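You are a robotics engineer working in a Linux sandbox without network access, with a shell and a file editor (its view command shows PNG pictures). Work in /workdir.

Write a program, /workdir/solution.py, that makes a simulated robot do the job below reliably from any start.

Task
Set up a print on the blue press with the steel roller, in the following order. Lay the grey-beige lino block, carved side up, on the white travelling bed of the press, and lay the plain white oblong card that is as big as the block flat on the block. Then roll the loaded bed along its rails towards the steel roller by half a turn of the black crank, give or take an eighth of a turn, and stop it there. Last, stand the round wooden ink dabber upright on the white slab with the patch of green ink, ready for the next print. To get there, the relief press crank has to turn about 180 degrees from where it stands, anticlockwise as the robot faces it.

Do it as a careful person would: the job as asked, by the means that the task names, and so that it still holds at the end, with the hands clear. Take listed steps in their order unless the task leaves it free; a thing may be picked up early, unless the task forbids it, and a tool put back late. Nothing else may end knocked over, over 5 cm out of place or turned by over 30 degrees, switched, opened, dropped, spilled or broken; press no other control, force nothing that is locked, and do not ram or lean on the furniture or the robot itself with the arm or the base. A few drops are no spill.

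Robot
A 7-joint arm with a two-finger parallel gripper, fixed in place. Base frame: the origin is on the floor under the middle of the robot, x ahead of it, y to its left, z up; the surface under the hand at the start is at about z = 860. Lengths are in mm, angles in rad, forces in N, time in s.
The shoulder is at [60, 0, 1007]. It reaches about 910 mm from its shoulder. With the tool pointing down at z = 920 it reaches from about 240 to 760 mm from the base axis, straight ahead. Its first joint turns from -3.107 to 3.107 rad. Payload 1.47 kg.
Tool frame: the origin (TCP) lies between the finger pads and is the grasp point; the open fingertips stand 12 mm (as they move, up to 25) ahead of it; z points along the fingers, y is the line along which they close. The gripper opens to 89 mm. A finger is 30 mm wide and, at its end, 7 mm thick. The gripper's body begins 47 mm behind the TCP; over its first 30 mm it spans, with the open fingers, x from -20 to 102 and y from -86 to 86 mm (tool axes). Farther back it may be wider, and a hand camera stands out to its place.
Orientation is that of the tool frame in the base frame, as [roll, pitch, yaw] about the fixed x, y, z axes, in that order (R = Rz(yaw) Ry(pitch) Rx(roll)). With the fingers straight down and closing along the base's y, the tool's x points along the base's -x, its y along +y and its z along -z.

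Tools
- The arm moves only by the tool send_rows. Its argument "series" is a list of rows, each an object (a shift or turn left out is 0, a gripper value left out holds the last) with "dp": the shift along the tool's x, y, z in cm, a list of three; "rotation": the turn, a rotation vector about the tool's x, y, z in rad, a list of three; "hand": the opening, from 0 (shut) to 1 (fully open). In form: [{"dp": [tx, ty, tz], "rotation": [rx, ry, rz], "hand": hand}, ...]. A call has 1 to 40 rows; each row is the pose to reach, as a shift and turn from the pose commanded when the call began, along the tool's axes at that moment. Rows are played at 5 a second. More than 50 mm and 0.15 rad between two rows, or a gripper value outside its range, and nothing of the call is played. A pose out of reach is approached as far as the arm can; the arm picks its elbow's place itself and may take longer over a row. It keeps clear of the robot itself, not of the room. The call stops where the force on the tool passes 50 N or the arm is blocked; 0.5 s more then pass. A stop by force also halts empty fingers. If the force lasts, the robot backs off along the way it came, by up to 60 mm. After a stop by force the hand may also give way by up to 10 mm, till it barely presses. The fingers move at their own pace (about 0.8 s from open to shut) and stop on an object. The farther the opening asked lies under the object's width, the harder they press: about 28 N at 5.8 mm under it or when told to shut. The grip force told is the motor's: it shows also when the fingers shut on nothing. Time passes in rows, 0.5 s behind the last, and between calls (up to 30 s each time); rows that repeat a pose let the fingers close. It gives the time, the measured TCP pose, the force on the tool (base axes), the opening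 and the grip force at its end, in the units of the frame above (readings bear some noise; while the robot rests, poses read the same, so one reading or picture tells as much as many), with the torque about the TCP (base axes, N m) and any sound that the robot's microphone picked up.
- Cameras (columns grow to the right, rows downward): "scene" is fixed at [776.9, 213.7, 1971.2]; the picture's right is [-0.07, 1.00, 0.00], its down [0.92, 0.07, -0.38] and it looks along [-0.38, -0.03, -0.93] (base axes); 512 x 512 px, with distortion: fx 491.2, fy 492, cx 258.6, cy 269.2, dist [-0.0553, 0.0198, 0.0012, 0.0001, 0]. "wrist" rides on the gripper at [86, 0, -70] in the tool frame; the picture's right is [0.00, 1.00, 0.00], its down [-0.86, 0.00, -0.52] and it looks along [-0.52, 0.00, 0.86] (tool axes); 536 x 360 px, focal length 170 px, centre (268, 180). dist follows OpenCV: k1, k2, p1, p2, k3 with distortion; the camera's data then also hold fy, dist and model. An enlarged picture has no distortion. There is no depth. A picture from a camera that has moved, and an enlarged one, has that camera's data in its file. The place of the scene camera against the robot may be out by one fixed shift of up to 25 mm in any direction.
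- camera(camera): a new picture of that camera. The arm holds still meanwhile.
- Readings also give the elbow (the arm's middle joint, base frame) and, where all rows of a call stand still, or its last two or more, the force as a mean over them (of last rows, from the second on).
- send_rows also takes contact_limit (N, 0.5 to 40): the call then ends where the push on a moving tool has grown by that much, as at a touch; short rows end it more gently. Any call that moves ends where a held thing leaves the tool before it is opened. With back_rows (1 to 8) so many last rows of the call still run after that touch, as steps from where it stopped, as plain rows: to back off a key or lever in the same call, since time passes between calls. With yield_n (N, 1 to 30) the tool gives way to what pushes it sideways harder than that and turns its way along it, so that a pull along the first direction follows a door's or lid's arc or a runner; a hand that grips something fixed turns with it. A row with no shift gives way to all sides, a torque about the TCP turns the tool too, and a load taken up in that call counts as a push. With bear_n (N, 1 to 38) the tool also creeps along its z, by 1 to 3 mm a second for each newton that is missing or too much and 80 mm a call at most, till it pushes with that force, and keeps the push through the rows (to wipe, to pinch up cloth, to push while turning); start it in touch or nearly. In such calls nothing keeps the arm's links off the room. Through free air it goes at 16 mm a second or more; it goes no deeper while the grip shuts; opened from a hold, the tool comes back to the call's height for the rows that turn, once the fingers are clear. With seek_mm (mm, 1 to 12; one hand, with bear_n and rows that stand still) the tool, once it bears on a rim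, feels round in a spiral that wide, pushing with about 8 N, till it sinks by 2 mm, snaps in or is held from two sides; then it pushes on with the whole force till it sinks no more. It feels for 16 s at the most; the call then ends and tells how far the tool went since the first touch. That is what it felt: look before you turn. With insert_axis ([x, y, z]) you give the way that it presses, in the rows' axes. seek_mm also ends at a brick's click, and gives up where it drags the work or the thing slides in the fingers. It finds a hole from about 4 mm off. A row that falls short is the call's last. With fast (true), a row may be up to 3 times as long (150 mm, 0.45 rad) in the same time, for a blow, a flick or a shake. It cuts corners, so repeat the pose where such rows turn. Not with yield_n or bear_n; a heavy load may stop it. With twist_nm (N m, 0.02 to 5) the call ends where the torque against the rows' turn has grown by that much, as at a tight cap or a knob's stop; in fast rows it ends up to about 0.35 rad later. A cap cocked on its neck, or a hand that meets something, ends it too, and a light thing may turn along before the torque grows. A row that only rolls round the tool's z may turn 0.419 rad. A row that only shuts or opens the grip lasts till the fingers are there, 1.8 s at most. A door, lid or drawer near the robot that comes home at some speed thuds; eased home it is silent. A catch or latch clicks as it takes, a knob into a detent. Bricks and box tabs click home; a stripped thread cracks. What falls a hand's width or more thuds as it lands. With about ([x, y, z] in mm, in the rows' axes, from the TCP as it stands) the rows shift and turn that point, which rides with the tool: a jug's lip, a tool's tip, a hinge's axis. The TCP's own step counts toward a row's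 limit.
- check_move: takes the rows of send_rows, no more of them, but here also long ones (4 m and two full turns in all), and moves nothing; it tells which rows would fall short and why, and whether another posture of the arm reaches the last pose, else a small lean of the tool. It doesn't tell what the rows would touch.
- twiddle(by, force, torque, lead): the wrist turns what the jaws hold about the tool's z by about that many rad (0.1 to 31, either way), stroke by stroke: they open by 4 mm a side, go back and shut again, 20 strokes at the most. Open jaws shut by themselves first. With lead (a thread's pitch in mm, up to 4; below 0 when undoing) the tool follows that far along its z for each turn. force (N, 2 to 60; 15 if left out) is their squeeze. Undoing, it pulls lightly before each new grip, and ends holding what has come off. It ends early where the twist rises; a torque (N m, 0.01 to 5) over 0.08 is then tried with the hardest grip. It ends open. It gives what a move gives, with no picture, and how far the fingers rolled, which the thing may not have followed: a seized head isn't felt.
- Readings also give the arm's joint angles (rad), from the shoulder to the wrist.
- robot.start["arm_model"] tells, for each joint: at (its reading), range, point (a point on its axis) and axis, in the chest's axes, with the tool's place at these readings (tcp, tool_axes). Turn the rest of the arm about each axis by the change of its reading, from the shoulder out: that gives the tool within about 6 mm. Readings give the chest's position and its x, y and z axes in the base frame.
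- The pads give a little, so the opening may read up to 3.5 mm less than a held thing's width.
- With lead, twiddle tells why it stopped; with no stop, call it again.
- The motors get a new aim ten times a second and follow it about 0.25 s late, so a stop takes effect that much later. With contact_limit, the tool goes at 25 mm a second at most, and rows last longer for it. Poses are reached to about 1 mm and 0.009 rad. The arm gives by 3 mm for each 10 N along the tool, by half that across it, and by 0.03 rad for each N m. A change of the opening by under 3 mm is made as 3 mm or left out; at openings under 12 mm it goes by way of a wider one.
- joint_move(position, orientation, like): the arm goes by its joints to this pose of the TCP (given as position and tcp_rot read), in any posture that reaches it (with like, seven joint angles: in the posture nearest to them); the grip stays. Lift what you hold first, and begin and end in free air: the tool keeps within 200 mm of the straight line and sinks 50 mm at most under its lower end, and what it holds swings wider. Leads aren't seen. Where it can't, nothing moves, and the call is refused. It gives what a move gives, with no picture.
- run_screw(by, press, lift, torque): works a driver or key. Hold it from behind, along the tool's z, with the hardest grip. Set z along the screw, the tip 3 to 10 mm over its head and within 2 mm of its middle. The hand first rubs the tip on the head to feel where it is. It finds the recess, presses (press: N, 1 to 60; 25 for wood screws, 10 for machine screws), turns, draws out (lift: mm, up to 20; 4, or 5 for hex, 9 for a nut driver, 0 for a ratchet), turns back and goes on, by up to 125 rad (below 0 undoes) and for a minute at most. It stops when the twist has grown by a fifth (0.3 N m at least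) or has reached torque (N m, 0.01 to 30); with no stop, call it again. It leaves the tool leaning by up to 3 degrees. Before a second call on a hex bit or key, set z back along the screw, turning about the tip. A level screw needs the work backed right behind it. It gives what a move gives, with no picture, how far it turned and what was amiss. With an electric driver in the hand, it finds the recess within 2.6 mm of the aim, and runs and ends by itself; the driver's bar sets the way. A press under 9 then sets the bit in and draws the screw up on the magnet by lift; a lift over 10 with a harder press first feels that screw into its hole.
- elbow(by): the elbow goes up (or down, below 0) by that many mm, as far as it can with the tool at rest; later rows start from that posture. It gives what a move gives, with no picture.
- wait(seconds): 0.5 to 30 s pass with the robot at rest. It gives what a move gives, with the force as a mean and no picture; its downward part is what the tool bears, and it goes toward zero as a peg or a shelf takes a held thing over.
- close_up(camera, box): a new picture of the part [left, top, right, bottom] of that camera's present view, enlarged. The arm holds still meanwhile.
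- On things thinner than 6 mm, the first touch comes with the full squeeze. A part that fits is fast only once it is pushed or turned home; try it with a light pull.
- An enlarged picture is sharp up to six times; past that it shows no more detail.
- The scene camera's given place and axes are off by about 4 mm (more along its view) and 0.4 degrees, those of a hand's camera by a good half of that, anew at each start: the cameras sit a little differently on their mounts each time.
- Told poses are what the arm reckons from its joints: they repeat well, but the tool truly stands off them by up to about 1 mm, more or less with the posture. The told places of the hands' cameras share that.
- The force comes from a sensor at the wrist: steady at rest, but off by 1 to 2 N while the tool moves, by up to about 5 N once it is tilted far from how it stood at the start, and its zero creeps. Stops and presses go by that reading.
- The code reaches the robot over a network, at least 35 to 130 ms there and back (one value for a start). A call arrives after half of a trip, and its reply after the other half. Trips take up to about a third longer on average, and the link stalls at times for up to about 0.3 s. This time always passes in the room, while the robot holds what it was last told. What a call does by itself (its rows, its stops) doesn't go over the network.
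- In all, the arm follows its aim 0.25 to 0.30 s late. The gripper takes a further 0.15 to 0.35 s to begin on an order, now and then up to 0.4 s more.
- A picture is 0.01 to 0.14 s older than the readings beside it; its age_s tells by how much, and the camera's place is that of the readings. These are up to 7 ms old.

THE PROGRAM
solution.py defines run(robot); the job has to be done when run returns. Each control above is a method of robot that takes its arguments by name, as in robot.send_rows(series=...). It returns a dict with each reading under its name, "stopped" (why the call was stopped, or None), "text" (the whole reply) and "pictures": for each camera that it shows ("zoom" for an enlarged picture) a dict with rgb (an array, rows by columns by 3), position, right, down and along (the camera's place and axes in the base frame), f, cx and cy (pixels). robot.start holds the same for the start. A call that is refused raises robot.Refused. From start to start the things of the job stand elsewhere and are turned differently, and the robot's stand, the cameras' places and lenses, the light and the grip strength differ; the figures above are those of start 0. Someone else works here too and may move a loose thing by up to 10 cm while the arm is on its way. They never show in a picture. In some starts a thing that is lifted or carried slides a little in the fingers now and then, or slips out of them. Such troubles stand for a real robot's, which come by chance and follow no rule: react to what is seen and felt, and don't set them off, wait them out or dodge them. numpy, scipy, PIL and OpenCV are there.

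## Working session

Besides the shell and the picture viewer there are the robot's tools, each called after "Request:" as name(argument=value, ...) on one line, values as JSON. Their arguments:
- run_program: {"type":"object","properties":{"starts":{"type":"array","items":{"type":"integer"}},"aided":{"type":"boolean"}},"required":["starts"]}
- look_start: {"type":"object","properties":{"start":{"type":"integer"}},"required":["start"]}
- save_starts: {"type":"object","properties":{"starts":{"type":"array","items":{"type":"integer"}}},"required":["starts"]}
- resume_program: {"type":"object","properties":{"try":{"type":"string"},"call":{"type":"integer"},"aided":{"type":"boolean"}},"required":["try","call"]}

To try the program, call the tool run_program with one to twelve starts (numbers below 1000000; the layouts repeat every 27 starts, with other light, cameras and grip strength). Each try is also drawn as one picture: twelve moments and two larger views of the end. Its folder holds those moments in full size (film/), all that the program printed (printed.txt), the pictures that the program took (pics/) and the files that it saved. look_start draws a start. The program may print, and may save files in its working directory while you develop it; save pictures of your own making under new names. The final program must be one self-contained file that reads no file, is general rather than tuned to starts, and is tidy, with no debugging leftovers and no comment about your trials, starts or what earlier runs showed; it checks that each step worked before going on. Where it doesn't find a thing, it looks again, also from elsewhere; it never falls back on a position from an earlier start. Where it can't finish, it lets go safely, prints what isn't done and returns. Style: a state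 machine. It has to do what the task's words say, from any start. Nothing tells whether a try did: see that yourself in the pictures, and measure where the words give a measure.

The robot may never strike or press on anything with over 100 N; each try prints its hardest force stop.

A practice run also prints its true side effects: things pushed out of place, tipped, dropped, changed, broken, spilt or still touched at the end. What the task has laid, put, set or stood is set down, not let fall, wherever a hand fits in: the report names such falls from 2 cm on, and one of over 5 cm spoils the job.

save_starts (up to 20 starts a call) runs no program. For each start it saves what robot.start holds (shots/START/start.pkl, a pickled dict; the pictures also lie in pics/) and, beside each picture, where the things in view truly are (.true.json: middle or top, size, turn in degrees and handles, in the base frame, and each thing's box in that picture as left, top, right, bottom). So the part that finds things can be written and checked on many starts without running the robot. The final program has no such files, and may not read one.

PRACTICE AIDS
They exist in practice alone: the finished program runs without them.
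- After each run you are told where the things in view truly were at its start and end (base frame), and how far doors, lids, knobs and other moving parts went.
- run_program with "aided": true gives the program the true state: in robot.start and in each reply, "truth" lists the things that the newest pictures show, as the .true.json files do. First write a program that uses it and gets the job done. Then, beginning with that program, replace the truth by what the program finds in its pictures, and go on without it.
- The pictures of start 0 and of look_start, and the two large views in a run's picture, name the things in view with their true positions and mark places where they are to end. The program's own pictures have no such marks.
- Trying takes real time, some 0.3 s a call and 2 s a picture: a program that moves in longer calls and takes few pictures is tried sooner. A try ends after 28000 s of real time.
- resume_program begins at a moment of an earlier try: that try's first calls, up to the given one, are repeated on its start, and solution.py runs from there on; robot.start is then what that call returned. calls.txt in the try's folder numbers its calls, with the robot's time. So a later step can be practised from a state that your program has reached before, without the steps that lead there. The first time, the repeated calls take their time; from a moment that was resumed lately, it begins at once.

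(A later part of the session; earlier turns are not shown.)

```bash
cd /workdir && cat src/c_slide.py
```

```text
# ---------------------------------------------------------------- sliding and pinching the flat things
# A sheet (the block or the card) has the pose (x, y, yaw of its long side). A push is (side, bend, length):
# both fingers bear on one edge and drive the sheet along yaw + side * 90 degrees, on an arc of that curvature.

PUSH_BEND = (1 / 150, 1 / 100)           # the tightest arcs for a push on a short and on a long edge
PUSH_LEVER = (3000.0, 2600.0)            # on an arc the fingers bear off the middle by this times the bend
RUN_UP = 9.0                             # the fingers come down this far behind the edge
INSET = 15.0                             # the sheet's middle stays this far within the bench's edge
PINCH_DIP, LAY_DIP = rad(40), rad(42)
PINCH_DEPTH, PINCH_CREEP = 33.0, 5.0     # the sheet ends this much less deep in the fingers as they shut
FEEL_SHORT = 28.0                        # the support is felt for this much short, in case the sheet has slid


def slid(pose, side, bend, length):
    """Where a push takes the sheet."""
    turn = bend * length
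    chord = length * np.sinc(turn / (2 * np.pi))
    course = pose[..., 2] + side * QUARTER + turn / 2
    return np.stack([pose[..., 0] + chord * np.cos(course), pose[..., 1] + chord * np.sin(course),
                     pose[..., 2] + turn], -1)


def length_to(pose, side, bend, y):
    """How long a push must be to bring the sheet's middle forward to y; NaN where it never does."""
    course = pose[..., 2] + side * QUARTER
    with np.errstate(invalid="ignore"):
        arrival = -np.arccos(np.cos(course) - bend * (y - pose[..., 1]))
        return (wrap(arrival - course) * np.sign(bend)) / np.abs(bend)


class Stance:
    """A way to hold the hand for a push along x: its orientation, its opening, and how little it is liked."""

    def __init__(self, R, gap, cost):
        self.R, self.gap, self.cost = R, gap, cost
        self.offset = {name: pushing_offset(R, gap, heading(0.0), thickness)
                       for name, thickness in THICKNESS.items()}
        self.toes = np.array([(x, side * (gap / 2 + out), tip_length(gap) - back)
                              for x in range(-16, 17, 8) for side in (-1, 1) for out, back in ((6, 0), (13, 10))])

    def poses(self, name, track, side, bend):
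        """The tool's poses [..., step] as it pushes a sheet along `track` with its fingertips on the bench."""
        side, bend = np.asarray(side)[..., None], np.asarray(bend)[..., None]
        contact = np.stack(np.broadcast_arrays(-SHEET_HALF[side % 2], -np.take(PUSH_LEVER, side % 2) * bend, 0), -1)
        frames = yawed(track[..., 2] + side * QUARTER)
        p = track * (1, 1, 0) + BENCH_Z * UP + (frames @ (contact + self.offset[name])[..., None])[..., 0]
        return p, frames @ self.R


# With the fingers side by side, the hand stands upright or leans over the sheet. For narrow places the fingers
# are shut, and to get under the crank the hand leans aside.
STANCES = sorted([Stance(R, 36.0, 0.5 * lean) for lean in rad([0, 20, 35, 48])
                  for R in (upright(0.0, -lean), upright(np.pi, lean))]
                 + [Stance(leaning(QUARTER, aside) @ flatwise(0.0, QUARTER, side), 0.0, 0.8 + 3 * abs(aside))
                    for aside in rad([0, -32, 32]) for side in (1, -1)], key=lambda stance: stance.cost)


def push_track(pose, side, bend, length, count):
    """Poses [..., count + 1] along pushes, the first of them a run-up behind the sheet."""
    side, bend, length = (np.asarray(value)[..., None] for value in (side, bend, length))
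    along = np.concatenate([np.full(length.shape, -RUN_UP), length * np.linspace(0, 1, count)], -1)
    return slid(pose[..., None, :], side, np.where(along < 0, 0, bend), along)


class Pinch:
    """A hold on a sheet's near long edge, and the poses that hinge it up or down about its far edge."""

    def __init__(self, name, camera_side, offset, depth):
        self.thickness, self.camera_side, self.offset, self.depth = THICKNESS[name], camera_side, offset, depth

    @staticmethod
    def at_edge(pose, edge, camera_side):
        """For sheets over the bench's edge: the hand's course, its offset to the left, and the depth it gets."""
        skew = wrap(pose[..., 2], np.pi)
        least = 12.0 if camera_side < 0 else -25.0      # on the right, the camera must miss the press's side frame
        offset = np.clip(25 * skew / rad(15), least, 25.0)
        overhang = (SHEET_HALF[1] - (pose[..., 1] - edge) / np.cos(skew)
                    + offset * np.tan(skew) - 16 * np.abs(np.tan(skew)))
        return skew + QUARTER, offset, np.minimum((overhang - 3) / np.cos(PINCH_DIP), PINCH_DEPTH)

    @staticmethod
    def is_possible(pose, edge, camera_side, spare=0.0):
        """Whether enough of the sheet stands over the edge; `spare` (0 to 1) leaves room for a push's error."""
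        course, _, depth = Pinch.at_edge(pose, edge, camera_side)
        return ((depth >= 27 + 4 * spare) & (pose[..., 1] - edge >= 2 + 11 * spare)
                & (np.abs(course - QUARTER) <= rad(61 - 7 * spare)))

    def hinged(self, middle, course, dip, slope, gap):
        """The lower finger bears the near edge of a sheet that rises by `slope` from where it lay at `middle`."""
        ahead, left = heading(course), heading(course + QUARTER)
        edge = (middle + SHEET_HALF[1] * ahead + self.offset * left
                - 2 * SHEET_HALF[1] * (np.cos(slope) * ahead - np.sin(slope) * UP))
        along, across = np.cos(dip) * ahead - np.sin(dip) * UP, np.sin(dip) * ahead + np.cos(dip) * UP
        return Way(edge + (self.depth - tip_length(gap)) * along + gap / 2 * across,
                   flatwise(course, dip, self.camera_side), gap)

    def held(self, middle, course, dip):
        """The shut hand holds the sheet with its far edge where it would be if it lay at `middle`."""
        return self.hinged(middle, course, dip, dip, self.thickness)._replace(gap=0.0)

    def rim(self):
        """Points round the held sheet, in the tool's frame."""
        tcp, R, _ = self.held(np.zeros(3), QUARTER, 0.0)
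        return (outline((0, 0, 0), SHEET_HALF, 0.0) - tcp) @ R

    def pick_up(self, middle, course):
        """The ways down in front of the bench, and those that get under the sheet and hinge it up."""
        wide = (self.thickness + 9 + self.depth * np.sin(PINCH_DIP)) / np.cos(PINCH_DIP)
        narrow, ahead = self.thickness + 14, heading(course)
        under = self.hinged(middle, course, PINCH_DIP, 0.0, wide)
        before = shifted(under, -40 * ahead - 4 * UP)
        top = PINCH_DIP - 7 / (2 * SHEET_HALF[1])
        lift = [self.hinged(middle, course, PINCH_DIP, t * top, np.interp(t, (0.15, 1), (wide, narrow)))
                for t in np.linspace(0, 1, 7)]
        raised = shifted(self.held(middle, course, PINCH_DIP), 2 * ahead + 4 * UP)._replace(gap=narrow)
        return [shifted(before, 100 * UP), before], [shifted(under, -4 * UP), *lift, raised]

    def let_down(self, middle, course):
        """From where the far edge touches: the ways that open, lower the near edge and draw out."""
        gap, back = 36.0, -heading(course)
        first = LAY_DIP - (gap - self.thickness) / (4 * SHEET_HALF[1])
        last = np.arcsin((2 + 7 * np.cos(LAY_DIP) + self.depth * np.sin(LAY_DIP)) / (2 * SHEET_HALF[1]))
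        ways = [self.hinged(middle, course, LAY_DIP, slope, gap) for slope in np.linspace(first, last, 4)]
        return ways + [shifted(ways[-1], out * back + up * UP) for out, up in ((32, 0), (40, 25), (55, 45))]


class Transfer:
    """The ways that take a sheet from `pose` at the bench's edge to `end`, where the hand's course is `end_course`.

    It is carried along the lane y = `lane`, with its far edge at the height z and tilted by `dip`.
    A `roll` of half a turn, either way, turns it over."""

    def __init__(self, name, pose, edge, end, end_course, camera_side, lane, z, dip, roll=0.0):
        course, offset, depth = Pinch.at_edge(pose, edge, camera_side)
        middle, high = at_height(pose, BENCH_Z), BED_Z + 32
        pinch = Pinch(name, camera_side, offset, depth)
        self.down, self.lift = pinch.pick_up(middle, course)
        pinch.depth -= PINCH_CREEP
        in_lane = pinch.held(np.array([pose[0], lane, z]), course, dip)
        self.carry = [pinch.held(middle + 22 * heading(course) + 18 * UP, course, PINCH_DIP), in_lane]
        if roll:
            self.carry += [in_lane._replace(R=in_lane.R @ yawed(part * roll)) for part in (0.5, 1.0)]
            pinch = Pinch(name, -camera_side, -offset, pinch.depth)
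        self.carry += [pinch.held(np.array([end[0], lane, z]), end_course, dip),
                       pinch.held(np.array([end[0], lane, high]), end_course, dip),
                       pinch.held(at_height(end, high) - FEEL_SHORT * heading(end_course), end_course, LAY_DIP)]
        self.pinch, self.path = pinch, self.down + self.lift + self.carry + pinch.let_down(end, end_course)

    def sheet_room(self, boxes):
        """How near the carried sheet comes to the boxes."""
        p, R, _ = subdivide([self.carry], 15.0, 0.1)
        return clearance(boxes, placed(self.pinch.rim(), p, R)).min()


class EdgeChart:
    """How awkward it is for the arm to take a sheet to the bed from each place and skew at the bench's edge."""

    def __init__(self, arm, boxes, edge, end):
        xs, skews = np.arange(-300.0, 340.0, 30.0), rad(np.arange(-54, 55, 18))
        paths = [Transfer("block", np.array([x, edge + INSET, skew]), edge, end, QUARTER, side,
                          -250.0, BENCH_Z + 22, rad(55)).path for side, x, skew in product((1, -1), xs, skews)]
        costs = np.full(len(paths), np.inf)
        for cost, index, _ in arm.rank(boxes, paths, np.zeros(len(paths)), most=None)[::-1]:
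            costs[index] = cost
        costs = np.minimum(0.6 * (costs - min(costs.min(), 100)), 25.0)
        self.tables = {side: RegularGridInterpolator((xs, skews), table, bounds_error=False, fill_value=np.inf)
                       for side, table in zip((1, -1), costs.reshape(2, len(xs), len(skews)))}
        self.failures = []           # poses from which the arm found no way after all

    def cost(self, pose, camera_side):
        place = np.column_stack([pose[:, 0], wrap(pose[:, 2], np.pi)])
        cost = self.tables[camera_side](place) + 0.5 * (place[:, 1] / rad(40)) ** 2
        for x, _, yaw in self.failures:
            cost += 25 * np.exp(-(((place - (x, wrap(yaw, np.pi))) / (35, rad(15))) ** 2).sum(1))
        return cost


class SlidePlanner:
    """Finds up to three pushes that leave a sheet over the bench's edge where the hand can pinch it."""

    def __init__(self, name, start, fixed, loose, edge, chart):
        self.name, self.start, self.edge, self.chart = name, start, edge, chart
        self.things, self.boxes = fixed + loose, fixed + loose + [bench(edge)]
        rim = outline(start, SHEET_HALF, BENCH_Z - 25)      # what the sheet lies on already doesn't stop it
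        self.fixed, self.loose = ([one for one in boxes if clearance([one], rim).min() > -7]
                                  for boxes in (fixed, loose))

    def pinch_cost(self, pose, mind_the_hand):
        """How awkward the pinch is at the poses [n, 3]; endless where there is none."""
        best = np.full(len(pose), np.inf)
        for camera_side in (1, -1):
            fit = Pinch.is_possible(pose, self.edge, camera_side, spare=1.0)
            cost = self.chart.cost(pose[fit], camera_side)
            if mind_the_hand:
                course, offset, _ = Pinch.at_edge(pose[fit], self.edge, camera_side)
                way = Pinch(self.name, camera_side, 0.0, PINCH_DEPTH).held(BENCH_Z * UP, 0.0, PINCH_DIP)
                p = pose[fit] * (1, 1, 0) + yawed(course) @ way.p + offset[:, None] * heading(course + QUARTER)
                cost += hand_cost(self.boxes, p[:, None], (yawed(course) @ way.R)[:, None], 20.0, 4.0)
            best[fit] = np.minimum(best[fit], cost)
        return best

    def stance_cost(self, stance, track, side, bend):
        """The cost of the pushes in that stance; endless where the hand would meet something."""
        p, R = stance.poses(self.name, track, side, bend)
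        toes = placed(stance.toes, p + UP, R)
        cost = (stance.cost + hand_cost(self.boxes, p, R, stance.gap, 3.0)
                + shortfall(clearance(self.things, toes).min((-1, -2)), 10.0, 1.0))
        within = (toes[..., ::2, 1] - self.edge).reshape(toes.shape[:-2] + (5, 2)).max(-2)
        climbs = ((within[..., 0, :] < 3) & (within.max(-2) > -3)).any(-1)
        off_bench = (within[..., 0, :].max(-1) < 3) | (toes[..., 0].min((-1, -2)) < BENCH_LEFT + 5)
        return np.where(climbs | off_bench, np.inf, cost)

    def push_cost(self, pose, push):
        """The cost of the pushes [n, 3] from the poses; endless where the sheet or the hand would meet something."""
        side, bend, length = push[:, 0].astype(int), push[:, 1], push[:, 2]
        track = push_track(pose, side, bend, length, 7)
        rim, cost = outline(track[:, 1:], SHEET_HALF, BENCH_Z - 25), np.zeros(len(push))
        for boxes, weight, wanted, least in ((self.loose, 3, 14.0, -3.0), (self.fixed, 2, 6.0, -7.0)):
            room = clearance(boxes, rim).min(2)
            on_the_way = room[:, 1:].min(1) - np.minimum(room[:, 0], 0)      # an overlap at the start may be left
            cost += weight * shortfall(np.minimum(on_the_way, room[:, -1]), wanted, least)
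        inset = np.minimum(track[:, 1:, 1] - self.edge, track[:, 1:, 0] - BENCH_LEFT - 30)
        cost[inset.min(1) < np.minimum(inset[:, 0], INSET) - 2] = np.inf
        hand = np.full(len(push), np.inf)
        for stance in STANCES:
            open_ = np.isfinite(cost) & (hand > stance.cost + 0.4)
            hand[open_] = np.minimum(
                hand[open_], self.stance_cost(stance, track[open_][:, [0, 2, 4, 7]], side[open_], bend[open_]))
        return cost + hand

    def options(self, pose, lengths):
        """All pushes from the poses [n, 3], to the edge or by the given lengths: (from which pose, push, end)."""
        kinds = np.array([(side, PUSH_BEND[side % 2] * part) for side in range(4) for part in (-1, -0.5, 1e-4, 0.5, 1)])
        parent, kind = (grid.ravel() for grid in np.indices((len(pose), len(kinds))))
        side, bend = kinds[kind].T
        reach = length_to(pose[parent], side, bend, self.edge + INSET)
        length = np.concatenate([reach] + [np.full(len(parent), value) for value in lengths])
        parent, side, bend = (np.tile(column, len(lengths) + 1) for column in (parent, side, bend))
        keep = (length > 1) & (length < 260) & (np.abs(bend * length) < rad(100))
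        parent, push = parent[keep], np.column_stack([side, bend, length])[keep]
        return parent, push, slid(pose[parent], *push.T)

    def plan(self):
        """First pushes of the best plans, best first; failing those, pushes that bring the sheet into the open."""
        pose, spent, first, found = self.start[None], np.zeros(1), None, []
        for depth in range(3):
            parent, push, end = self.options(pose, np.arange(20, 230, 20) if depth < 2 else ())
            cost = spent[parent] + 1 + push[:, 2] / 250 + 0.4 * np.abs(push[:, 1] * push[:, 2])
            opening = push if first is None else first[parent]
            total = cost + self.pinch_cost(end, mind_the_hand=False)
            order = np.argsort(total)[:min(2500, np.isfinite(total).sum())]
            total = (cost[order] + self.push_cost(pose[parent[order]], push[order])
                     + self.pinch_cost(end[order], mind_the_hand=True))
            found += [(total[k], tuple(opening[order[k]])) for k in np.flatnonzero(np.isfinite(total))]
            if depth == 2 or min(found, default=(np.inf,))[0] < depth + 2.9:
                break
            leads_on = (push[:, 2] > 12) & (end[:, 1] > self.edge + 5) & (end[:, 1] < max(-160, self.start[1] + 10))
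            order = np.flatnonzero(leads_on)[np.argsort(cost[leads_on])]
            if depth:
                cell = np.round(end[order] / (15, 15, rad(10))).astype(int) % (1000, 1000, 18)
                order = order[np.sort(np.unique(cell, axis=0, return_index=True)[1])][:5000]
            cost = cost[order] + self.push_cost(pose[parent[order]], push[order])
            free = np.isfinite(cost)
            pose, spent, first = end[order[free]], cost[free], opening[order[free]]
            gain = abs(self.start[1] - self.edge - 90) - np.abs(pose[:, 1] - self.edge - 90)
            found += [(100 + spent[k] - gain[k] / 30, tuple(first[k])) for k in np.flatnonzero(gain > 8)]
        return [(int(side), bend, length) for side, bend, length in dict.fromkeys(push for _, push in sorted(found))]

    def plan_aside(self, x):
        """Pushes that take the sheet farther from x and leave it well on the bench, best first."""
        parent, push, end = self.options(self.start[None], np.arange(20, 230, 20))
        cost = (self.push_cost(self.start[None][parent], push) + shortfall(end[:, 1] - self.edge, 80.0, 35.0)
                + 8 * shortfall(np.abs(end[:, 0] - x), 260.0, min(abs(self.start[0] - x) + 15, 250.0)))
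        return [(int(push[k, 0]), *push[k, 1:]) for k in np.argsort(cost) if np.isfinite(cost[k])]
```

```bash
cd /workdir && cat src/e_job.py | head -330
```

```text
# ---------------------------------------------------------------- the job

STEPS = ("the block is not laid on the bed", "the card is not laid on the block",
         "the crank is not turned by half a turn", "the dabber does not stand on the slab")
MOST_VISITS = {"slide_sheet": 16, "pry_sheet": 4, "clear_card": 4, "part_sheets": 6, "lay_sheet": 9, "square_sheet": 7,
               "turn_crank": 6, "move_dabber": 6, "right_dabber": 6, "recover": 8}
BLOCK_SHIFT = -5.0            # the block lies a little left of the bed's middle, to stay short of the roller
CARD_SHORT = 1.5              # the card is laid this much short, so that any error is on the near side
PRY_Y = -101.0                # a fingertip fits on the press's foot here, in front of the rail
PRY_DRIFT = np.array([0.72, -0.2, -0.0045])      # how a sheet's pose changes for each mm that it is pried along x
GRIP_HEIGHT = 72.0            # on the dabber, over its foot
WAIST = 45.0                  # a fallen dabber is taken this far from its foot's middle


class Job:
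    """A state machine: each state is a method that gives the next one, and the last gives None."""

    def __init__(self, robot):
        self.robot, self.arm = robot, Arm(robot)
        self.step = 0                    # index into STEPS
        self.visits = Counter()
        self.places = {}                 # name: (x, y, yaw) as last seen
        self.levels = {}                 # name: height of what the thing rests on
        self.doubts = {}                 # name: the pose at which it last seemed to have moved
        self.pushes = []                 # from where, and on which side, a sheet has been pushed
        self.edges = []                  # measurements of the y of the bench's front
        self.carved_side_up = True
        self.crank = self.crank_start = self.bed_x = self.chart = self.dabber_home = self.dabber_tilt = None

    def run(self):
        state = self.find_press
        try:
            while state:
                self.visits[self.step, state.__name__] += 1
                if self.visits[self.step, state.__name__] > MOST_VISITS.get(state.__name__, np.inf):
                    raise GiveUp("too many tries")
                try:
                    state = state()
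                except (Trouble, self.robot.Refused, ValueError, cv2.error) as trouble:
                    print(f"{state.__name__}: {trouble}")
                    state = self.recover
        except GiveUp as reason:
            try:
                self.let_go()
            except (Trouble, self.robot.Refused) as trouble:
                print(f"The hand could not be drawn back: {trouble}")
            print(f"Not finished ({reason}): " + "; ".join(STEPS[self.step:]) + ".")

    # ---- what is known of the room

    @property
    def edge(self):
        return float(np.median(self.edges)) if self.edges else -420.0

    @property
    def sheet(self):
        return ("block", "card")[self.step]

    def loose_boxes(self, *without):
        shapes = {"block": [(SHEET_HALF, THICKNESS["block"])], "card": [(SHEET_HALF, THICKNESS["card"])],
                  "slab": [(SLAB_HALF, SLAB_THICKNESS)], "dabber": [((22, 22), 25.0), ((13, 13), DABBER_HEIGHT + 1)],
                  "fallen dabber": [((14, 23), 46.0), ((85, 13), 30.0)]}
        return [standing(pose, half, self.levels[name], height) for name, pose in self.places.items()
                if name not in without for half, height in shapes[name]]

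    def fixed_boxes(self):
        angles = np.arange(0, 2 * np.pi, 0.5) if self.crank is None else [self.crank]
        return furniture(self.edge) + [one for angle in angles for one in crank_boxes(angle)]

    def boxes(self, *without):
        return [bench(self.edge)] + self.fixed_boxes() + self.loose_boxes(*without)

    def block_is_on_card(self, margin):
        """Whether the block lies over the card, if that were wider all round by the margin."""
        block = self.places["block"]
        under = placed(grid((-60, 61, -45, 46), 5.0, -25.0), at_height(block, BENCH_Z), yawed(block[2]))
        return clearance(self.loose_boxes("block", "dabber", "slab"), under).min() < margin

    def approach(self, paths, costs, purpose, boxes=None):
        """Rises, and goes to the start of the best of the paths; gives its index."""
        self.rise()
        index = self.arm.approach(boxes or self.boxes(), paths, costs)
        if index is None:
            raise Trouble(f"no way for the arm to {purpose}")
        return index

    def rise(self):
        """Takes the hand up to travelling height by the roomiest way."""
        here = self.arm.here
        if here.p[2] > TRAVEL_Z - 30 and here.p[1] < -180:
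            return
        paths = [[here] * 4 + [self.arm.overhead(here)]]
        for back, front, up in product((0.0, 40.0), (0.0, 60.0, 130.0), (12.0, 70.0)):
            first = shifted(here, 12 * UP - back * here.R[:, 2])
            second = shifted(first, (0, -min(front, max(first.p[1] + 340, 0)), 0))
            paths.append([here, first, second, shifted(second, up * UP), self.arm.overhead(second)])
        p, R, gap = subdivide(paths, 15.0, 0.15)
        crowding = (np.maximum(25 - hand_room(self.boxes(), p, R, gap), 0) ** 2).sum(1)
        detour = np.linalg.norm(np.diff(p, axis=1), axis=2).sum(1)
        strain = self.arm.model.follow([], np.tile(self.arm.posture, (len(paths), 1)), p[:, 3:], R[:, 3:])
        self.arm.move(paths[np.argmin(crowding + detour + 100 * np.minimum(strain, 20))][1:], slack=30.0)

    # ---- the states that take stock

    def find_press(self):
        """Finds the press roughly, from afar, and makes its frame the working one."""
        arm = self.arm
        for turn in (-0.7, -0.7, 0.0):
            views = [View(self.robot.camera(camera="scene")["pictures"]["scene"], arm, from_wrist=False), self.view()]
            pose, match = spot_press(views, around(arm.model.shoulder, 1000), 12.0, rad(np.arange(0, 360, 5)))
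            if match > 0.4:
                arm.move_frame(pose)
                return self.measure_press
            posture = arm.posture + turn * np.eye(7)[0]
            _, _, tcp, tool = arm.model.chain(posture[None])
            arm.swing(Way(tcp[0], tool[0], arm.gap), posture)
        raise GiveUp("the press is nowhere to be seen")

    def measure_press(self):
        """Views the press from three sides, to set the working frame exactly and to true up the hand's camera."""
        views = [self.look(np.array([x, y, BED_Z]), turn, distance) for x, y, turn, distance in
                 ((0, -140, 0.0, 330.0), (-150, -60, 1.6, 290.0), (-180, -60, -1.6, 290.0))]
        pose, error, support = fit_press(views, spot_press(views, around((0, 0), 60), 3.0, rad(np.arange(-8, 9)))[0])
        if support < 0.65:
            raise Trouble("the press can't be made out")
        self.arm.move_frame(pose)
        self.arm.camera_error += error
        self.locate_crank()
        self.crank_start = self.crank
        return self.survey_bench

    def survey_bench(self):
        """Finds the bench's edge and all that lies on the bench."""
        for x, turn in ((30, 0.0), (-100, 0.6), (150, -0.6)):
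            view = self.look(np.array([x, -250.0, BENCH_Z]), turn, 400.0)
            edge = spot_bench_edge(view, self.wood(view), (BENCH_LEFT + 30, 400), (-480, -260))
            if edge is not None:
                break
        else:
            raise GiveUp("the bench's edge can't be made out")
        self.edges.append(edge)
        self.notice(view)
        for name in LOOKS:
            if (name not in self.places or name == "dabber") and not self.locate_on_bench(name):
                raise GiveUp(f"the {name} is nowhere to be seen")
        self.dabber_home = self.places["dabber"]
        return self.find_sheet

    # ---- the states of a sheet

    def find_sheet(self):
        name = self.sheet
        self.locate_sheet(name)
        if self.levels[name] > BENCH_Z:
            return self.check_sheet
        if name == "block" and self.block_is_on_card(margin=-2.5):
            return self.part_sheets
        over_edge = any(Pinch.is_possible(self.places[name], self.edge, side) for side in (1, -1))
        return self.lay_sheet if over_edge else self.slide_sheet

    def push_paths(self, planner, push):
        """The hand's paths for a push, in every stance and with several ways in and out, and their costs."""
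        side, bend, length = push
        track, paths, costs = push_track(planner.start, side, bend, length, 9), [], []
        for stance in STANCES:
            cost = planner.stance_cost(stance, track, side, bend)
            stroke = [Way(p, R, stance.gap) for p, R in zip(*stance.poses(planner.name, track, side, bend))]
            off = shifted(stroke[-1], 3 * UP - 5 * heading(track[-1, 2] + side * QUARTER))
            first, midway, last = (shifted(way, 12 * UP) for way in (stroke[0], stroke[5], off))
            from_above = [[way, way, shifted(way, 15 * UP - 35 * way.R[:, 2])] for way in (first, last)]
            from_front = [[way, way, shifted(way, (0, min(-310 - way.p[1], 0), 0))] for way in (first, last)]
            ways_in = (from_above[0], from_front[0], [first, midway, from_front[1][2]])
            for (k, way_in), (m, way_out) in product(enumerate(ways_in), enumerate((from_above[1], from_front[1]))):
                paths.append([*way_in[::-1], *stroke, off, *way_out])
                costs.append(cost + 0.1 * (k + m))
        return paths, costs

    def planner(self, name, *without):
        self.chart = self.chart or EdgeChart(self.arm, [bench(self.edge)] + self.fixed_boxes(), self.edge,
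                                             np.array([self.bed_x + BLOCK_SHIFT, 0.0, BED_Z]))
        return SlidePlanner(name, self.places[name], self.fixed_boxes(), self.loose_boxes(name, *without),
                            self.edge, self.chart)

    def try_push(self, planner, pushes):
        """Makes the first of the pushes for which the arm has a way; tells whether there was one."""
        name, arm = planner.name, self.arm
        in_vain = Counter(side for place, side in self.pushes if apart(place, planner.start) < 5)
        self.rise()
        for push in sorted(pushes, key=lambda push: in_vain[push[0]] // 2)[:25]:
            paths, costs = self.push_paths(planner, push)
            index = arm.approach(self.boxes(name), paths, costs)
            if index is not None:
                break
        else:
            return False
        self.pushes.append((planner.start, push[0]))
        way_in, stroke, way_out = paths[index][:3], paths[index][3:-4], paths[index][-4:]
        arm.move(way_in[1:])
        free_force = arm.reply["ft_force"][2]
        landed = arm.feel_down(stroke[0].p[2], 5.0, 3.0) and arm.here.p[2] < stroke[0].p[2] + 3.5
        if self.has_moved(name) or not landed:
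            arm.move(way_in[::-1])
            return True
        arm.scrape(stroke, free_force)
        self.places[name] = slid(self.places[name], *push)
        arm.move(way_out)
        return True

    def slide_sheet(self):
        """Makes the first push of a plan that brings the sheet over the bench's edge."""
        planner = self.planner(self.sheet)
        if self.try_push(planner, planner.plan()):
            return self.find_sheet
        if apart(self.places["dabber"], planner.start) < 130 and self.visits[self.step, "move_dabber"] < 2:
            return self.move_dabber
        if len(self.span_on_foot()):
            return self.pry_sheet
        if self.sheet == "block" and self.planner("block", "card").plan():
            return self.clear_card
        raise Trouble(f"no push brings the {self.sheet} to the bench's edge")

    def span_on_foot(self):
        """The places along the front rail where a fingertip on the press's foot would meet the sheet."""
        line = grid((-330, 330, PRY_Y, PRY_Y + 1), 1.0, BENCH_Z)[0]
        return line[clearance([standing(self.places[self.sheet], SHEET_HALF, BENCH_Z, 20.0)], line) < 4]

    def pry_sheet(self):
        """Turns a sheet off the press's foot: a fingertip runs along the rail and pushes its far corner."""
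        name, span, paths, costs = self.sheet, self.span_on_foot(), [], []
        for sense, length in product((1, -1), (40.0, 65.0, 95.0, 130.0)):
            course, ahead = QUARTER - sense * QUARTER, np.array([sense, 0.0, 0.0])
            sweep = self.places[name] + np.outer(np.linspace(0, length, 8), PRY_DRIFT * (sense, 1, sense))
            room = clearance(self.loose_boxes(name), outline(sweep, SHEET_HALF, BENCH_Z - 25)).min(1)
            cost = (shortfall(room.min(), 30.0, min(room[0] - 2, 15.0)) - length / 30
                    + shortfall(sweep[-1, 0] - BENCH_LEFT, 130.0, 70.0))
            for lean, facing in product(rad([33, 37, 41, 46]), (0, np.pi)):
                R = leaning(QUARTER, lean) @ leaning(course, -rad(12)) @ upright(course + facing)
                touch = Way(at_height(span[::sense][0], FOOT_Z) + pushing_offset(R, 0.0, ahead, 0.5), R, 0.0)
                stroke = [shifted(touch, along * ahead) for along in (-RUN_UP, length)]
                paths.append([shifted(stroke[0], (0, -30, 45)), *stroke, shifted(stroke[-1], (-5 * sense, -30, 45))])
                costs.append(cost + lean)
        _, *stroke, away = paths[self.approach(paths, costs, f"pry the {name} off the press", self.boxes(name))]
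        self.arm.wipe(stroke)
        self.arm.move([away], slack=15.0)
        return self.find_sheet

    def clear_card(self):
        """Pushes the card out of the block's way."""
        planner = self.planner("card")
        if not self.try_push(planner, planner.plan_aside(self.places["block"][0])):
            raise Trouble("the card is in the block's way")
        self.locate_sheet("card")
        return self.find_sheet

    def part_sheets(self):
        """Gets the block off the card: the fingers spread, one bearing on the card and one against the block."""
        arm, block, card = self.arm, self.places["block"], self.places["card"]
        others, paths, costs = self.fixed_boxes() + self.loose_boxes("block", "card"), [], []
        gaps = np.linspace(0.0, 72.0, 19)
        for side, offset, share, facing in product(range(4), np.arange(-0.8, 0.9, 0.2), (0.0, 0.5, 1.0), (1, -1)):
            course = block[2] + side * QUARTER
            out = heading(course)
            spot = (at_height(block, BENCH_Z + THICKNESS["card"]) + (SHEET_HALF[side % 2] + 20) * out
                    + offset * SHEET_HALF[1 - side % 2] * heading(course + QUARTER))
            ends = np.array([block - (1 - share) * gaps[-1] * out, card + share * gaps[-1] * out])
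            hold = -clearance([standing(card, SHEET_HALF, BENCH_Z, 1.0)], spot - 25 * UP)
            inset = min(spot[1] + share * gaps[-1] * out[1], *ends[:, 1], *(ends[:, 0] - BENCH_LEFT + self.edge))
            ways = []
            for gap in gaps:
                R = leaning(course, -2.5 / (gap + 12)) @ upright(course - facing * QUARTER)
                ways.append(Way(spot + share * gap * out - R @ (0, -facing * (gap / 2 + 6), tip_length(gap)), R, gap))
            paths.append([shifted(ways[0], 40 * UP), *ways, shifted(ways[-1], 40 * UP)])
            costs.append(shortfall(hold, 12.0, 1.0) + shortfall(inset - self.edge, 50.0, 15.0) + abs(offset) + share
                         + shortfall(clearance(others, outline(ends, SHEET_HALF, BENCH_Z - 25)).min(), 20.0, -3.0)
                         + (block - card) @ out / 30)
        _, *stroke, away = paths[self.approach(paths, costs, "part block and card", self.boxes("block", "card"))]
        arm.wipe(stroke, extra_force=5.0)
        arm.move([away])
        return self.find_sheet

    def sheet_target(self):
        """Where the sheet belongs, and the height of what it lies on there."""
        if self.sheet == "block":
            return np.array([self.bed_x + BLOCK_SHIFT, 0.0, 0.0]), BED_Z
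        x, y, yaw = self.places["block"]
        return np.array([x, y, wrap(yaw, np.pi)]), BED_Z + THICKNESS["block"]

    def lay_sheet(self):
        """Pinches the sheet at the bench's edge, carries it to the bed and lays it down."""
        name, arm = self.sheet, self.arm
        pose, (target, level), boxes = self.places[name], self.sheet_target(), self.boxes(name)
        end_course = target[2] + QUARTER
        end = at_height(target, level) - CARD_SHORT * (name == "card") * heading(end_course)
        rolls = (0.0,) if name == "card" or self.carved_side_up else (np.pi, -np.pi)
        transfers, costs = [], []
        for side, lane, rise, dip, roll in product((1, -1), (-270.0, -215.0), (22.0, 118.0), (LAY_DIP, rad(65)), rolls):
            if Pinch.is_possible(pose, self.edge, side):
                transfer = Transfer(name, pose, self.edge, end, end_course, side, lane, BENCH_Z + rise, dip, roll)
                transfers.append(transfer)
                costs.append(2 * shortfall(transfer.sheet_room(boxes), 20.0, 6.0) + rise / 100 + 0.5 * (dip > LAY_DIP))
        self.rise()
        index = arm.approach(boxes, [transfer.path for transfer in transfers], costs)
        if index is None:
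            if self.chart:
                self.chart.failures.append(pose)
            return self.slide_sheet
        pinch, down, lift, carry = (getattr(transfers[index], part) for part in ("pinch", "down", "lift", "carry"))
        arm.move(down[1:])
        if self.has_moved(name):
            arm.move(down[::-1])
            return self.find_sheet
        arm.move(lift, step=8.0)
        arm.grip(0.0)
        if not arm.holding:
            arm.move(lift[-3::-1], step=10.0)
            arm.move(down[::-1])
            return self.find_sheet
        del self.places[name]
        arm.move(carry, step=25.0)
        self.put_sheet_down(pinch, end, end_course)
        self.places[name], self.levels[name] = target, level
        return self.find_sheet

    def put_sheet_down(self, pinch, middle, course):
        """Feels for the support with the sheet's far edge, then lowers the near edge and draws the fingers out."""
        arm = self.arm
        if not arm.holding:
            raise Trouble("the sheet is no longer in the fingers")
        expected = pinch.held(middle, course, LAY_DIP).p[2]
        if not arm.feel_down(expected, 12.0, 1.5):
```

```bash
cd /workdir && sed -n '331,600p' src/e_job.py
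```

```text
            raise Trouble("the sheet found no support")
        early = arm.here.p[2] - expected
        pinch.depth = np.clip(pinch.depth - early / np.sin(LAY_DIP), 3.0, 42.0)
        touch = pinch.held(middle, course, LAY_DIP)
        arm.move([shifted(arm.here, 4 * UP), shifted(touch, 4 * UP), shifted(touch, 0.5 * UP)], step=8.0)
        arm.move(pinch.let_down(middle, course), step=6.0)

    def misfit(self):
        """For the side where the sheet stands farthest over its place: how far, the way to push, and where."""
        target, _ = self.sheet_target()
        corners = (outline(self.places[self.sheet], SHEET_HALF, 0.0)[:4] - at_height(target, 0))
        worst = []
        for side in range(4):
            course = target[2] + side * QUARTER
            over, left = -corners @ heading(course) - SHEET_HALF[side % 2], corners @ heading(course + QUARTER)
            a, b = np.argsort(-over)[:2]
            turn = (over[a] - over[b]) / (left[a] - left[b])
            room = SHEET_HALF[1 - side % 2] - 18
            lever = np.clip(1500 * turn / max((over[a] + over[b]) / 2, 1.0), -room, room)
            spot = (at_height(target, BED_Z) - SHEET_HALF[side % 2] * heading(course)
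                    + ((left[a] + left[b]) / 2 + lever) * heading(course + QUARTER))
            worst.append((over[a], course, spot))
        return max(worst, key=lambda entry: entry[0])

    def check_sheet(self):
        if not self.carved_side_up:
            raise GiveUp("the block lies face down on the bed")
        squared = self.visits[self.step, "square_sheet"]
        if self.misfit()[0] > {"block": 14.0, "card": 5.0}[self.sheet] + max(0, 2.5 * (squared - 2)):
            return self.square_sheet
        self.step += 1
        return self.find_sheet if self.step == 1 else self.find_crank

    def square_sheet(self):
        """Pushes the side that stands over back to where it belongs, with shut fingers."""
        arm, (over, course, spot) = self.arm, self.misfit()
        ahead = heading(course)
        # A finger that hangs over the card's edge pinches it on to the block; one that leans far back rides up on it.
        hands = [(leaning(course + QUARTER, aside) @ leaning(course, CHAMFER * (k % 2) - overhang)
                  @ upright(course + k * QUARTER), 1.5 * abs(aside) + 4 * overhang)
                 for aside, overhang, k in product(rad([0, -18, 18, -32, 32]), rad([-4, 5, 15, 25, 35]), range(4))
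                 if k % 2 == 0 or overhang > rad(10)]
        paths = []
        for R, _ in hands:
            end = Way(spot + 1.5 * UP + pushing_offset(R, 0.0, ahead, 5.0) + ahead, R, 0.0)
            start = shifted(end, -(over + 1 + RUN_UP) * ahead)
            above = shifted(start, 40 * UP)
            paths.append([above, start, end, shifted(end, -6 * ahead), above])
        index = self.approach(paths, [cost for _, cost in hands], f"square the {self.sheet}", self.boxes(self.sheet))
        above, start, end, off, _ = paths[index]
        arm.move([shifted(start, 14 * UP)])
        in_front = -BED_HALF[1] - (spot - (over + RUN_UP) * ahead)[1]
        if in_front > RUN_UP and ahead[1] > 0.5:       # what hangs over the bed's front is taken from lower down
            stroke = [shifted(start, -min(in_front / 2.7, 12.0) * UP), shifted(start, in_front / ahead[1] * ahead), end]
        else:
            touched = arm.feel_down(start.p[2] - 1.5, 4.0, 3.0)
            rise = (arm.here.p - start.p)[2]
            if touched and rise > 2.5:
                raise Trouble("the fingers came down on something")
            stroke = [shifted(way, (1.5 + rise) * touched * UP) for way in (start, end)]
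        arm.move(stroke, step=0.9)      # a brisk push tips the card up
        arm.move([shifted(stroke[-1], off.p - end.p), above], step=10.0)
        return self.find_sheet

    # ---- the crank

    def find_crank(self):
        self.locate_crank()
        if abs(self.crank - self.crank_start - np.pi) > rad(15):
            return self.turn_crank
        self.step += 1
        return self.find_dabber

    def turn_crank(self):
        """Takes the handle between the fingers and leads it round its circle."""
        arm, goal = self.arm, self.crank_start + np.pi
        circle = handle_point(np.linspace(self.crank, goal, 31), HANDLE_Y[0] + 20)
        hands = [(upright(-QUARTER, -rad(lean)), lean / 100) for lean in (20, 30, 40)]
        hands += [(upright(QUARTER, rad(lean)), lean / 100) for lean in (50, 60, 68)]
        paths = []
        for R, _ in hands:
            ways = [Way(point - 6 * R[:, 2], R, 2 * HANDLE_RADIUS) for point in circle]
            first, last = ways[0]._replace(gap=56.0), ways[-1]._replace(gap=44.0)
            before, after = shifted(first, -65 * R[:, 2]), shifted(last, -45 * R[:, 2] - (0, 35, 0))
            clear = shifted(after, (0, -30, 60))
            paths.append([before, first, *ways, last, after, clear])
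        boxes = [bench(self.edge), box((-14, 14), (-126, -112), (CRANK_Z - 14, CRANK_Z + 14))]
        index = self.approach(paths, [cost for _, cost in hands], "turn the crank",
                              boxes + furniture(self.edge) + self.loose_boxes())
        _, first, *ways, last, after, clear = paths[index]
        arm.move([first], step=15.0)
        arm.grip(2 * HANDLE_RADIUS - 4)
        for arc in (ways[1:11], ways[11:21], ways[21:]):
            in_hand = arm.reply["finger_gap"] > arm.gap + 1.2
            if not in_hand or arm.try_move([way._replace(gap=arm.gap) for way in arc], step=12.0, slack=20.0):
                break
        arm.grip(last.gap)
        arm.move([shifted(arm.here, after.p - last.p), shifted(arm.here, clear.p - last.p)], slack=25.0)
        return self.find_crank

    # ---- the dabber

    def find_dabber(self):
        self.locate_dabber()
        if "fallen dabber" in self.places:
            return self.right_dabber
        if self.step < 3:
            return self.find_sheet
        if self.levels["dabber"] > BENCH_Z and apart(self.places["dabber"], self.places["slab"]) < 20:
            self.step += 1
            return self.finish
        return self.move_dabber

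    def free_spot(self, name, wanted):
        """A place on the bench with the wanted room round it, near the thing and with a free way there."""
        source = at_height(self.places[name], BENCH_Z)
        spots = grid((BENCH_LEFT + 55, 300, self.edge + 55, -200), 15.0, BENCH_Z).reshape(-1, 3)
        under_crank = box((-CRANK_RADIUS, CRANK_RADIUS), HANDLE_Y, (0, CRANK_Z))
        room = clearance(self.loose_boxes(name) + [under_crank], np.linspace(source, spots, 20) - 25 * UP)
        blocked = room.min(0) < np.minimum(room[0], 35.0) - 2
        merit = np.minimum(room[-1], wanted) - np.linalg.norm(spots - source, axis=1) / 3
        return spots[np.where(blocked, -np.inf, merit).argmax()]

    def dabber_track(self, target):
        """The places of the TCP as it carries the dabber: low over the bench, then up and over the slab's rim."""
        source = at_height(self.places["dabber"], self.levels["dabber"] + GRIP_HEIGHT)
        goal = target + GRIP_HEIGHT * UP
        low, high = source[2] + 7, goal[2] + (26 if target[2] > BENCH_Z else 7)
        corner = source if apart(source, goal) < 170 else np.array([source[0], min(source[1], -225.0), 0.0])
        near = goal + (corner - goal) * 125.0 / max(apart(corner, goal), 125.0)
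        return [source, *(at_height(point, low) for point in (source, corner, near)),
                at_height(near, high), at_height(goal, high), goal]

    def move_dabber(self):
        """Takes the dabber by its handle and stands it on the ink or, before its turn, out of the sheets' way."""
        arm, ink = self.arm, at_height(self.places["slab"], BENCH_Z + SLAB_THICKNESS)
        target = ink if self.step == 3 else self.free_spot("dabber", 140.0)
        track = self.dabber_track(target)
        outward = np.arctan2(*(track[-1] - arm.model.shoulder)[1::-1])
        self.rise()
        for lean in rad([12, 28, 42, 55]):
            paths, costs = [], []
            for facing, start, turn in product((0, np.pi), rad(np.arange(-30, 181, 35)), (0, -0.5, 0.5)):
                first, last = (upright(course + facing, lean * np.cos(facing)) for course in (start, outward + turn))
                ways = [Way(*way) for way in zip(track, [first] * 3 + [last] * 4, [60.0] + [0.0] * 5 + [60.0])]
                before, after = (shifted(way, -55 * way.R[:, 2] + 30 * UP) for way in (ways[0], ways[-1]))
                paths.append([before, *ways, after])
                costs.append(0.3 * abs(start - outward - turn) + 0.3 * abs(turn) + 0.1 * facing)
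            index = arm.approach(self.boxes("dabber"), paths, costs)
            if index is not None:
                break
        else:
            raise Trouble("no way for the arm to move the dabber")
        before, take, *carry, over, put, after = paths[index]
        if self.has_moved("dabber"):
            return self.find_dabber
        arm.move([take], step=15.0)
        arm.grip(0.0)
        if not arm.holding:
            arm.move([take, before])
            return self.find_dabber
        del self.places["dabber"]
        arm.move(carry, step=25.0)
        if self.has_moved("slab"):
            raise Trouble("the slab has been moved")
        return self.stand_dabber(over, put, after, target)

    def stand_dabber(self, over, put, after, target):
        """Feels for the support with the foot of the held dabber, and lets go."""
        arm = self.arm
        arm.move([over], step=25.0)
        if not arm.holding or not arm.feel_down(put.p[2], 22.0, 3.0):
            raise Trouble("the dabber didn't come down where it should")
        arm.move([shifted(arm.here, 0.8 * UP)])
        arm.grip(put.gap)
        self.places["dabber"], self.levels["dabber"] = at_height(target, 0), target[2]
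        arm.move([shifted(arm.here, after.p - put.p)], step=20.0)
        return self.find_dabber

    def righting_path(self, target, end_course, end_tilt, lean, facing):
        """Pinches the fallen dabber by its waist and swings it about the foot, which moves low to the target.

        The fingers meet the dabber's axis at the angle `lean`."""
        pose, tilt = self.places["fallen dabber"], self.dabber_tilt
        courses, tilts = pose[2] + np.linspace(0.0, wrap(end_course - pose[2]), 5), np.linspace(tilt, end_tilt, 5)
        tools = [leaning(course, -tilt) @ upright(course + facing, lean * np.cos(facing))
                 for course, tilt in zip(courses, tilts)]
        tips = fingertips(20.0) @ tools[0].T
        pad = tips[np.abs(tips[:, 2] - tips[:, 2].min() - 13) < 1].mean(0)
        hold = tools[0].T @ (WAIST * leaning(pose[2], -tilt) @ UP - pad)       # from the foot's middle to the TCP
        middles = np.linspace(at_height(pose, self.levels["fallen dabber"]), target, 5)
        middles[:, 2] += foot_height(tilts)
        low = [Way(middle + R @ hold, R, 0.0) for middle, R in zip(middles, tools)]
        take, put = low[0]._replace(gap=50.0), low[-1]._replace(gap=60.0)
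        before, after = (shifted(way, 50 * UP - back * way.R[:, 2]) for way, back in ((take, 30), (put, 55)))
        return [before, shifted(take, 30 * UP), take, *(shifted(way, 16 * UP) for way in low), put, after]

    def handier_courses(self, target, outward):
        """The ways in which the fallen dabber could lie at the target instead, the knob more towards the robot."""
        boxes, now = self.fixed_boxes() + self.loose_boxes("fallen dabber"), self.places["fallen dabber"][2]
        courses = outward + np.pi + rad([0, -30, 30, -60, 60, -90, 90])
        knobs = target + DABBER_KNOB[-1, 0] * heading(courses)
        on_bench = clearance([bench(self.edge)], knobs - 50 * UP) < -15
        return courses[on_bench & (clearance(boxes, knobs) > 25) & (np.abs(wrap(courses - now)) > rad(35))]

    def right_dabber(self):
        """Stands the fallen dabber up at a free spot near by; where the arm can't, it first lays it more handily."""
        arm, name = self.arm, "fallen dabber"
        target = self.free_spot(name, 70.0)
        outward = np.arctan2(*(target - arm.model.shoulder)[1::-1])
        stand_up = product(outward + rad([0, -35, 35, -70, 70, -110, 110]), [0.0], rad([42, 55, 70, 85]), (0, np.pi))
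        turn_round = product(self.handier_courses(target, outward), [self.dabber_tilt],
                             rad([20, 80, 98, 118, 138]), (0, np.pi))
        self.rise()
        for options, best_course in ((list(stand_up), self.places[name][2]), (list(turn_round), outward + np.pi)):
            paths = [self.righting_path(target, *option) for option in options]
            costs = [0.3 * abs(wrap(course - best_course)) + abs(lean - max(tilt, rad(60)))
                     for course, tilt, lean, _ in options]
            index = arm.approach(self.boxes(name), paths, costs)
            if index is not None:
                break
        else:
            raise Trouble("no way for the arm to stand the dabber up")
        before, near, take, *raising, over, put, after = paths[index]
        arm.move([near], step=15.0)
        if arm.feel_down(take.p[2], 0.0, 3.0):
            arm.move([shifted(arm.here, 4 * UP)])
        arm.grip(0.0)
        if not arm.holding:
            arm.move([near, before])
            return self.find_dabber
        del self.places[name]
        arm.move(raising, step=12.0, turn=0.08)
        return self.stand_dabber(over, put, after, target)

    # ---- mishaps and the end

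    def let_go(self):
        """Sets down whatever is in the fingers and draws the hand back."""
        arm = self.arm
        if arm.holding:
            arm.feel_down(BENCH_Z + 10, 0.0, 2.0)
        arm.grip(max(arm.gap, 44.0))
        if arm.here.p[2] < TRAVEL_Z - 60:
            arm.try_move([shifted(arm.here, -35 * arm.here.R[:, 2] + 10 * UP)], step=10.0)
        self.rise()

    def recover(self):
        self.let_go()
        if self.crank_start is None:
            return self.find_press
        if not self.visits[0, "find_sheet"]:
            return self.survey_bench
        if "dabber" not in self.places:
            return self.find_dabber
        return (self.find_sheet, self.find_sheet, self.find_crank, self.find_dabber, self.finish)[self.step]

    def finish(self):
        self.rise()
        print("Done: the block and the card lie on the bed, the crank is turned and the dabber stands on the ink.")
        return None
```

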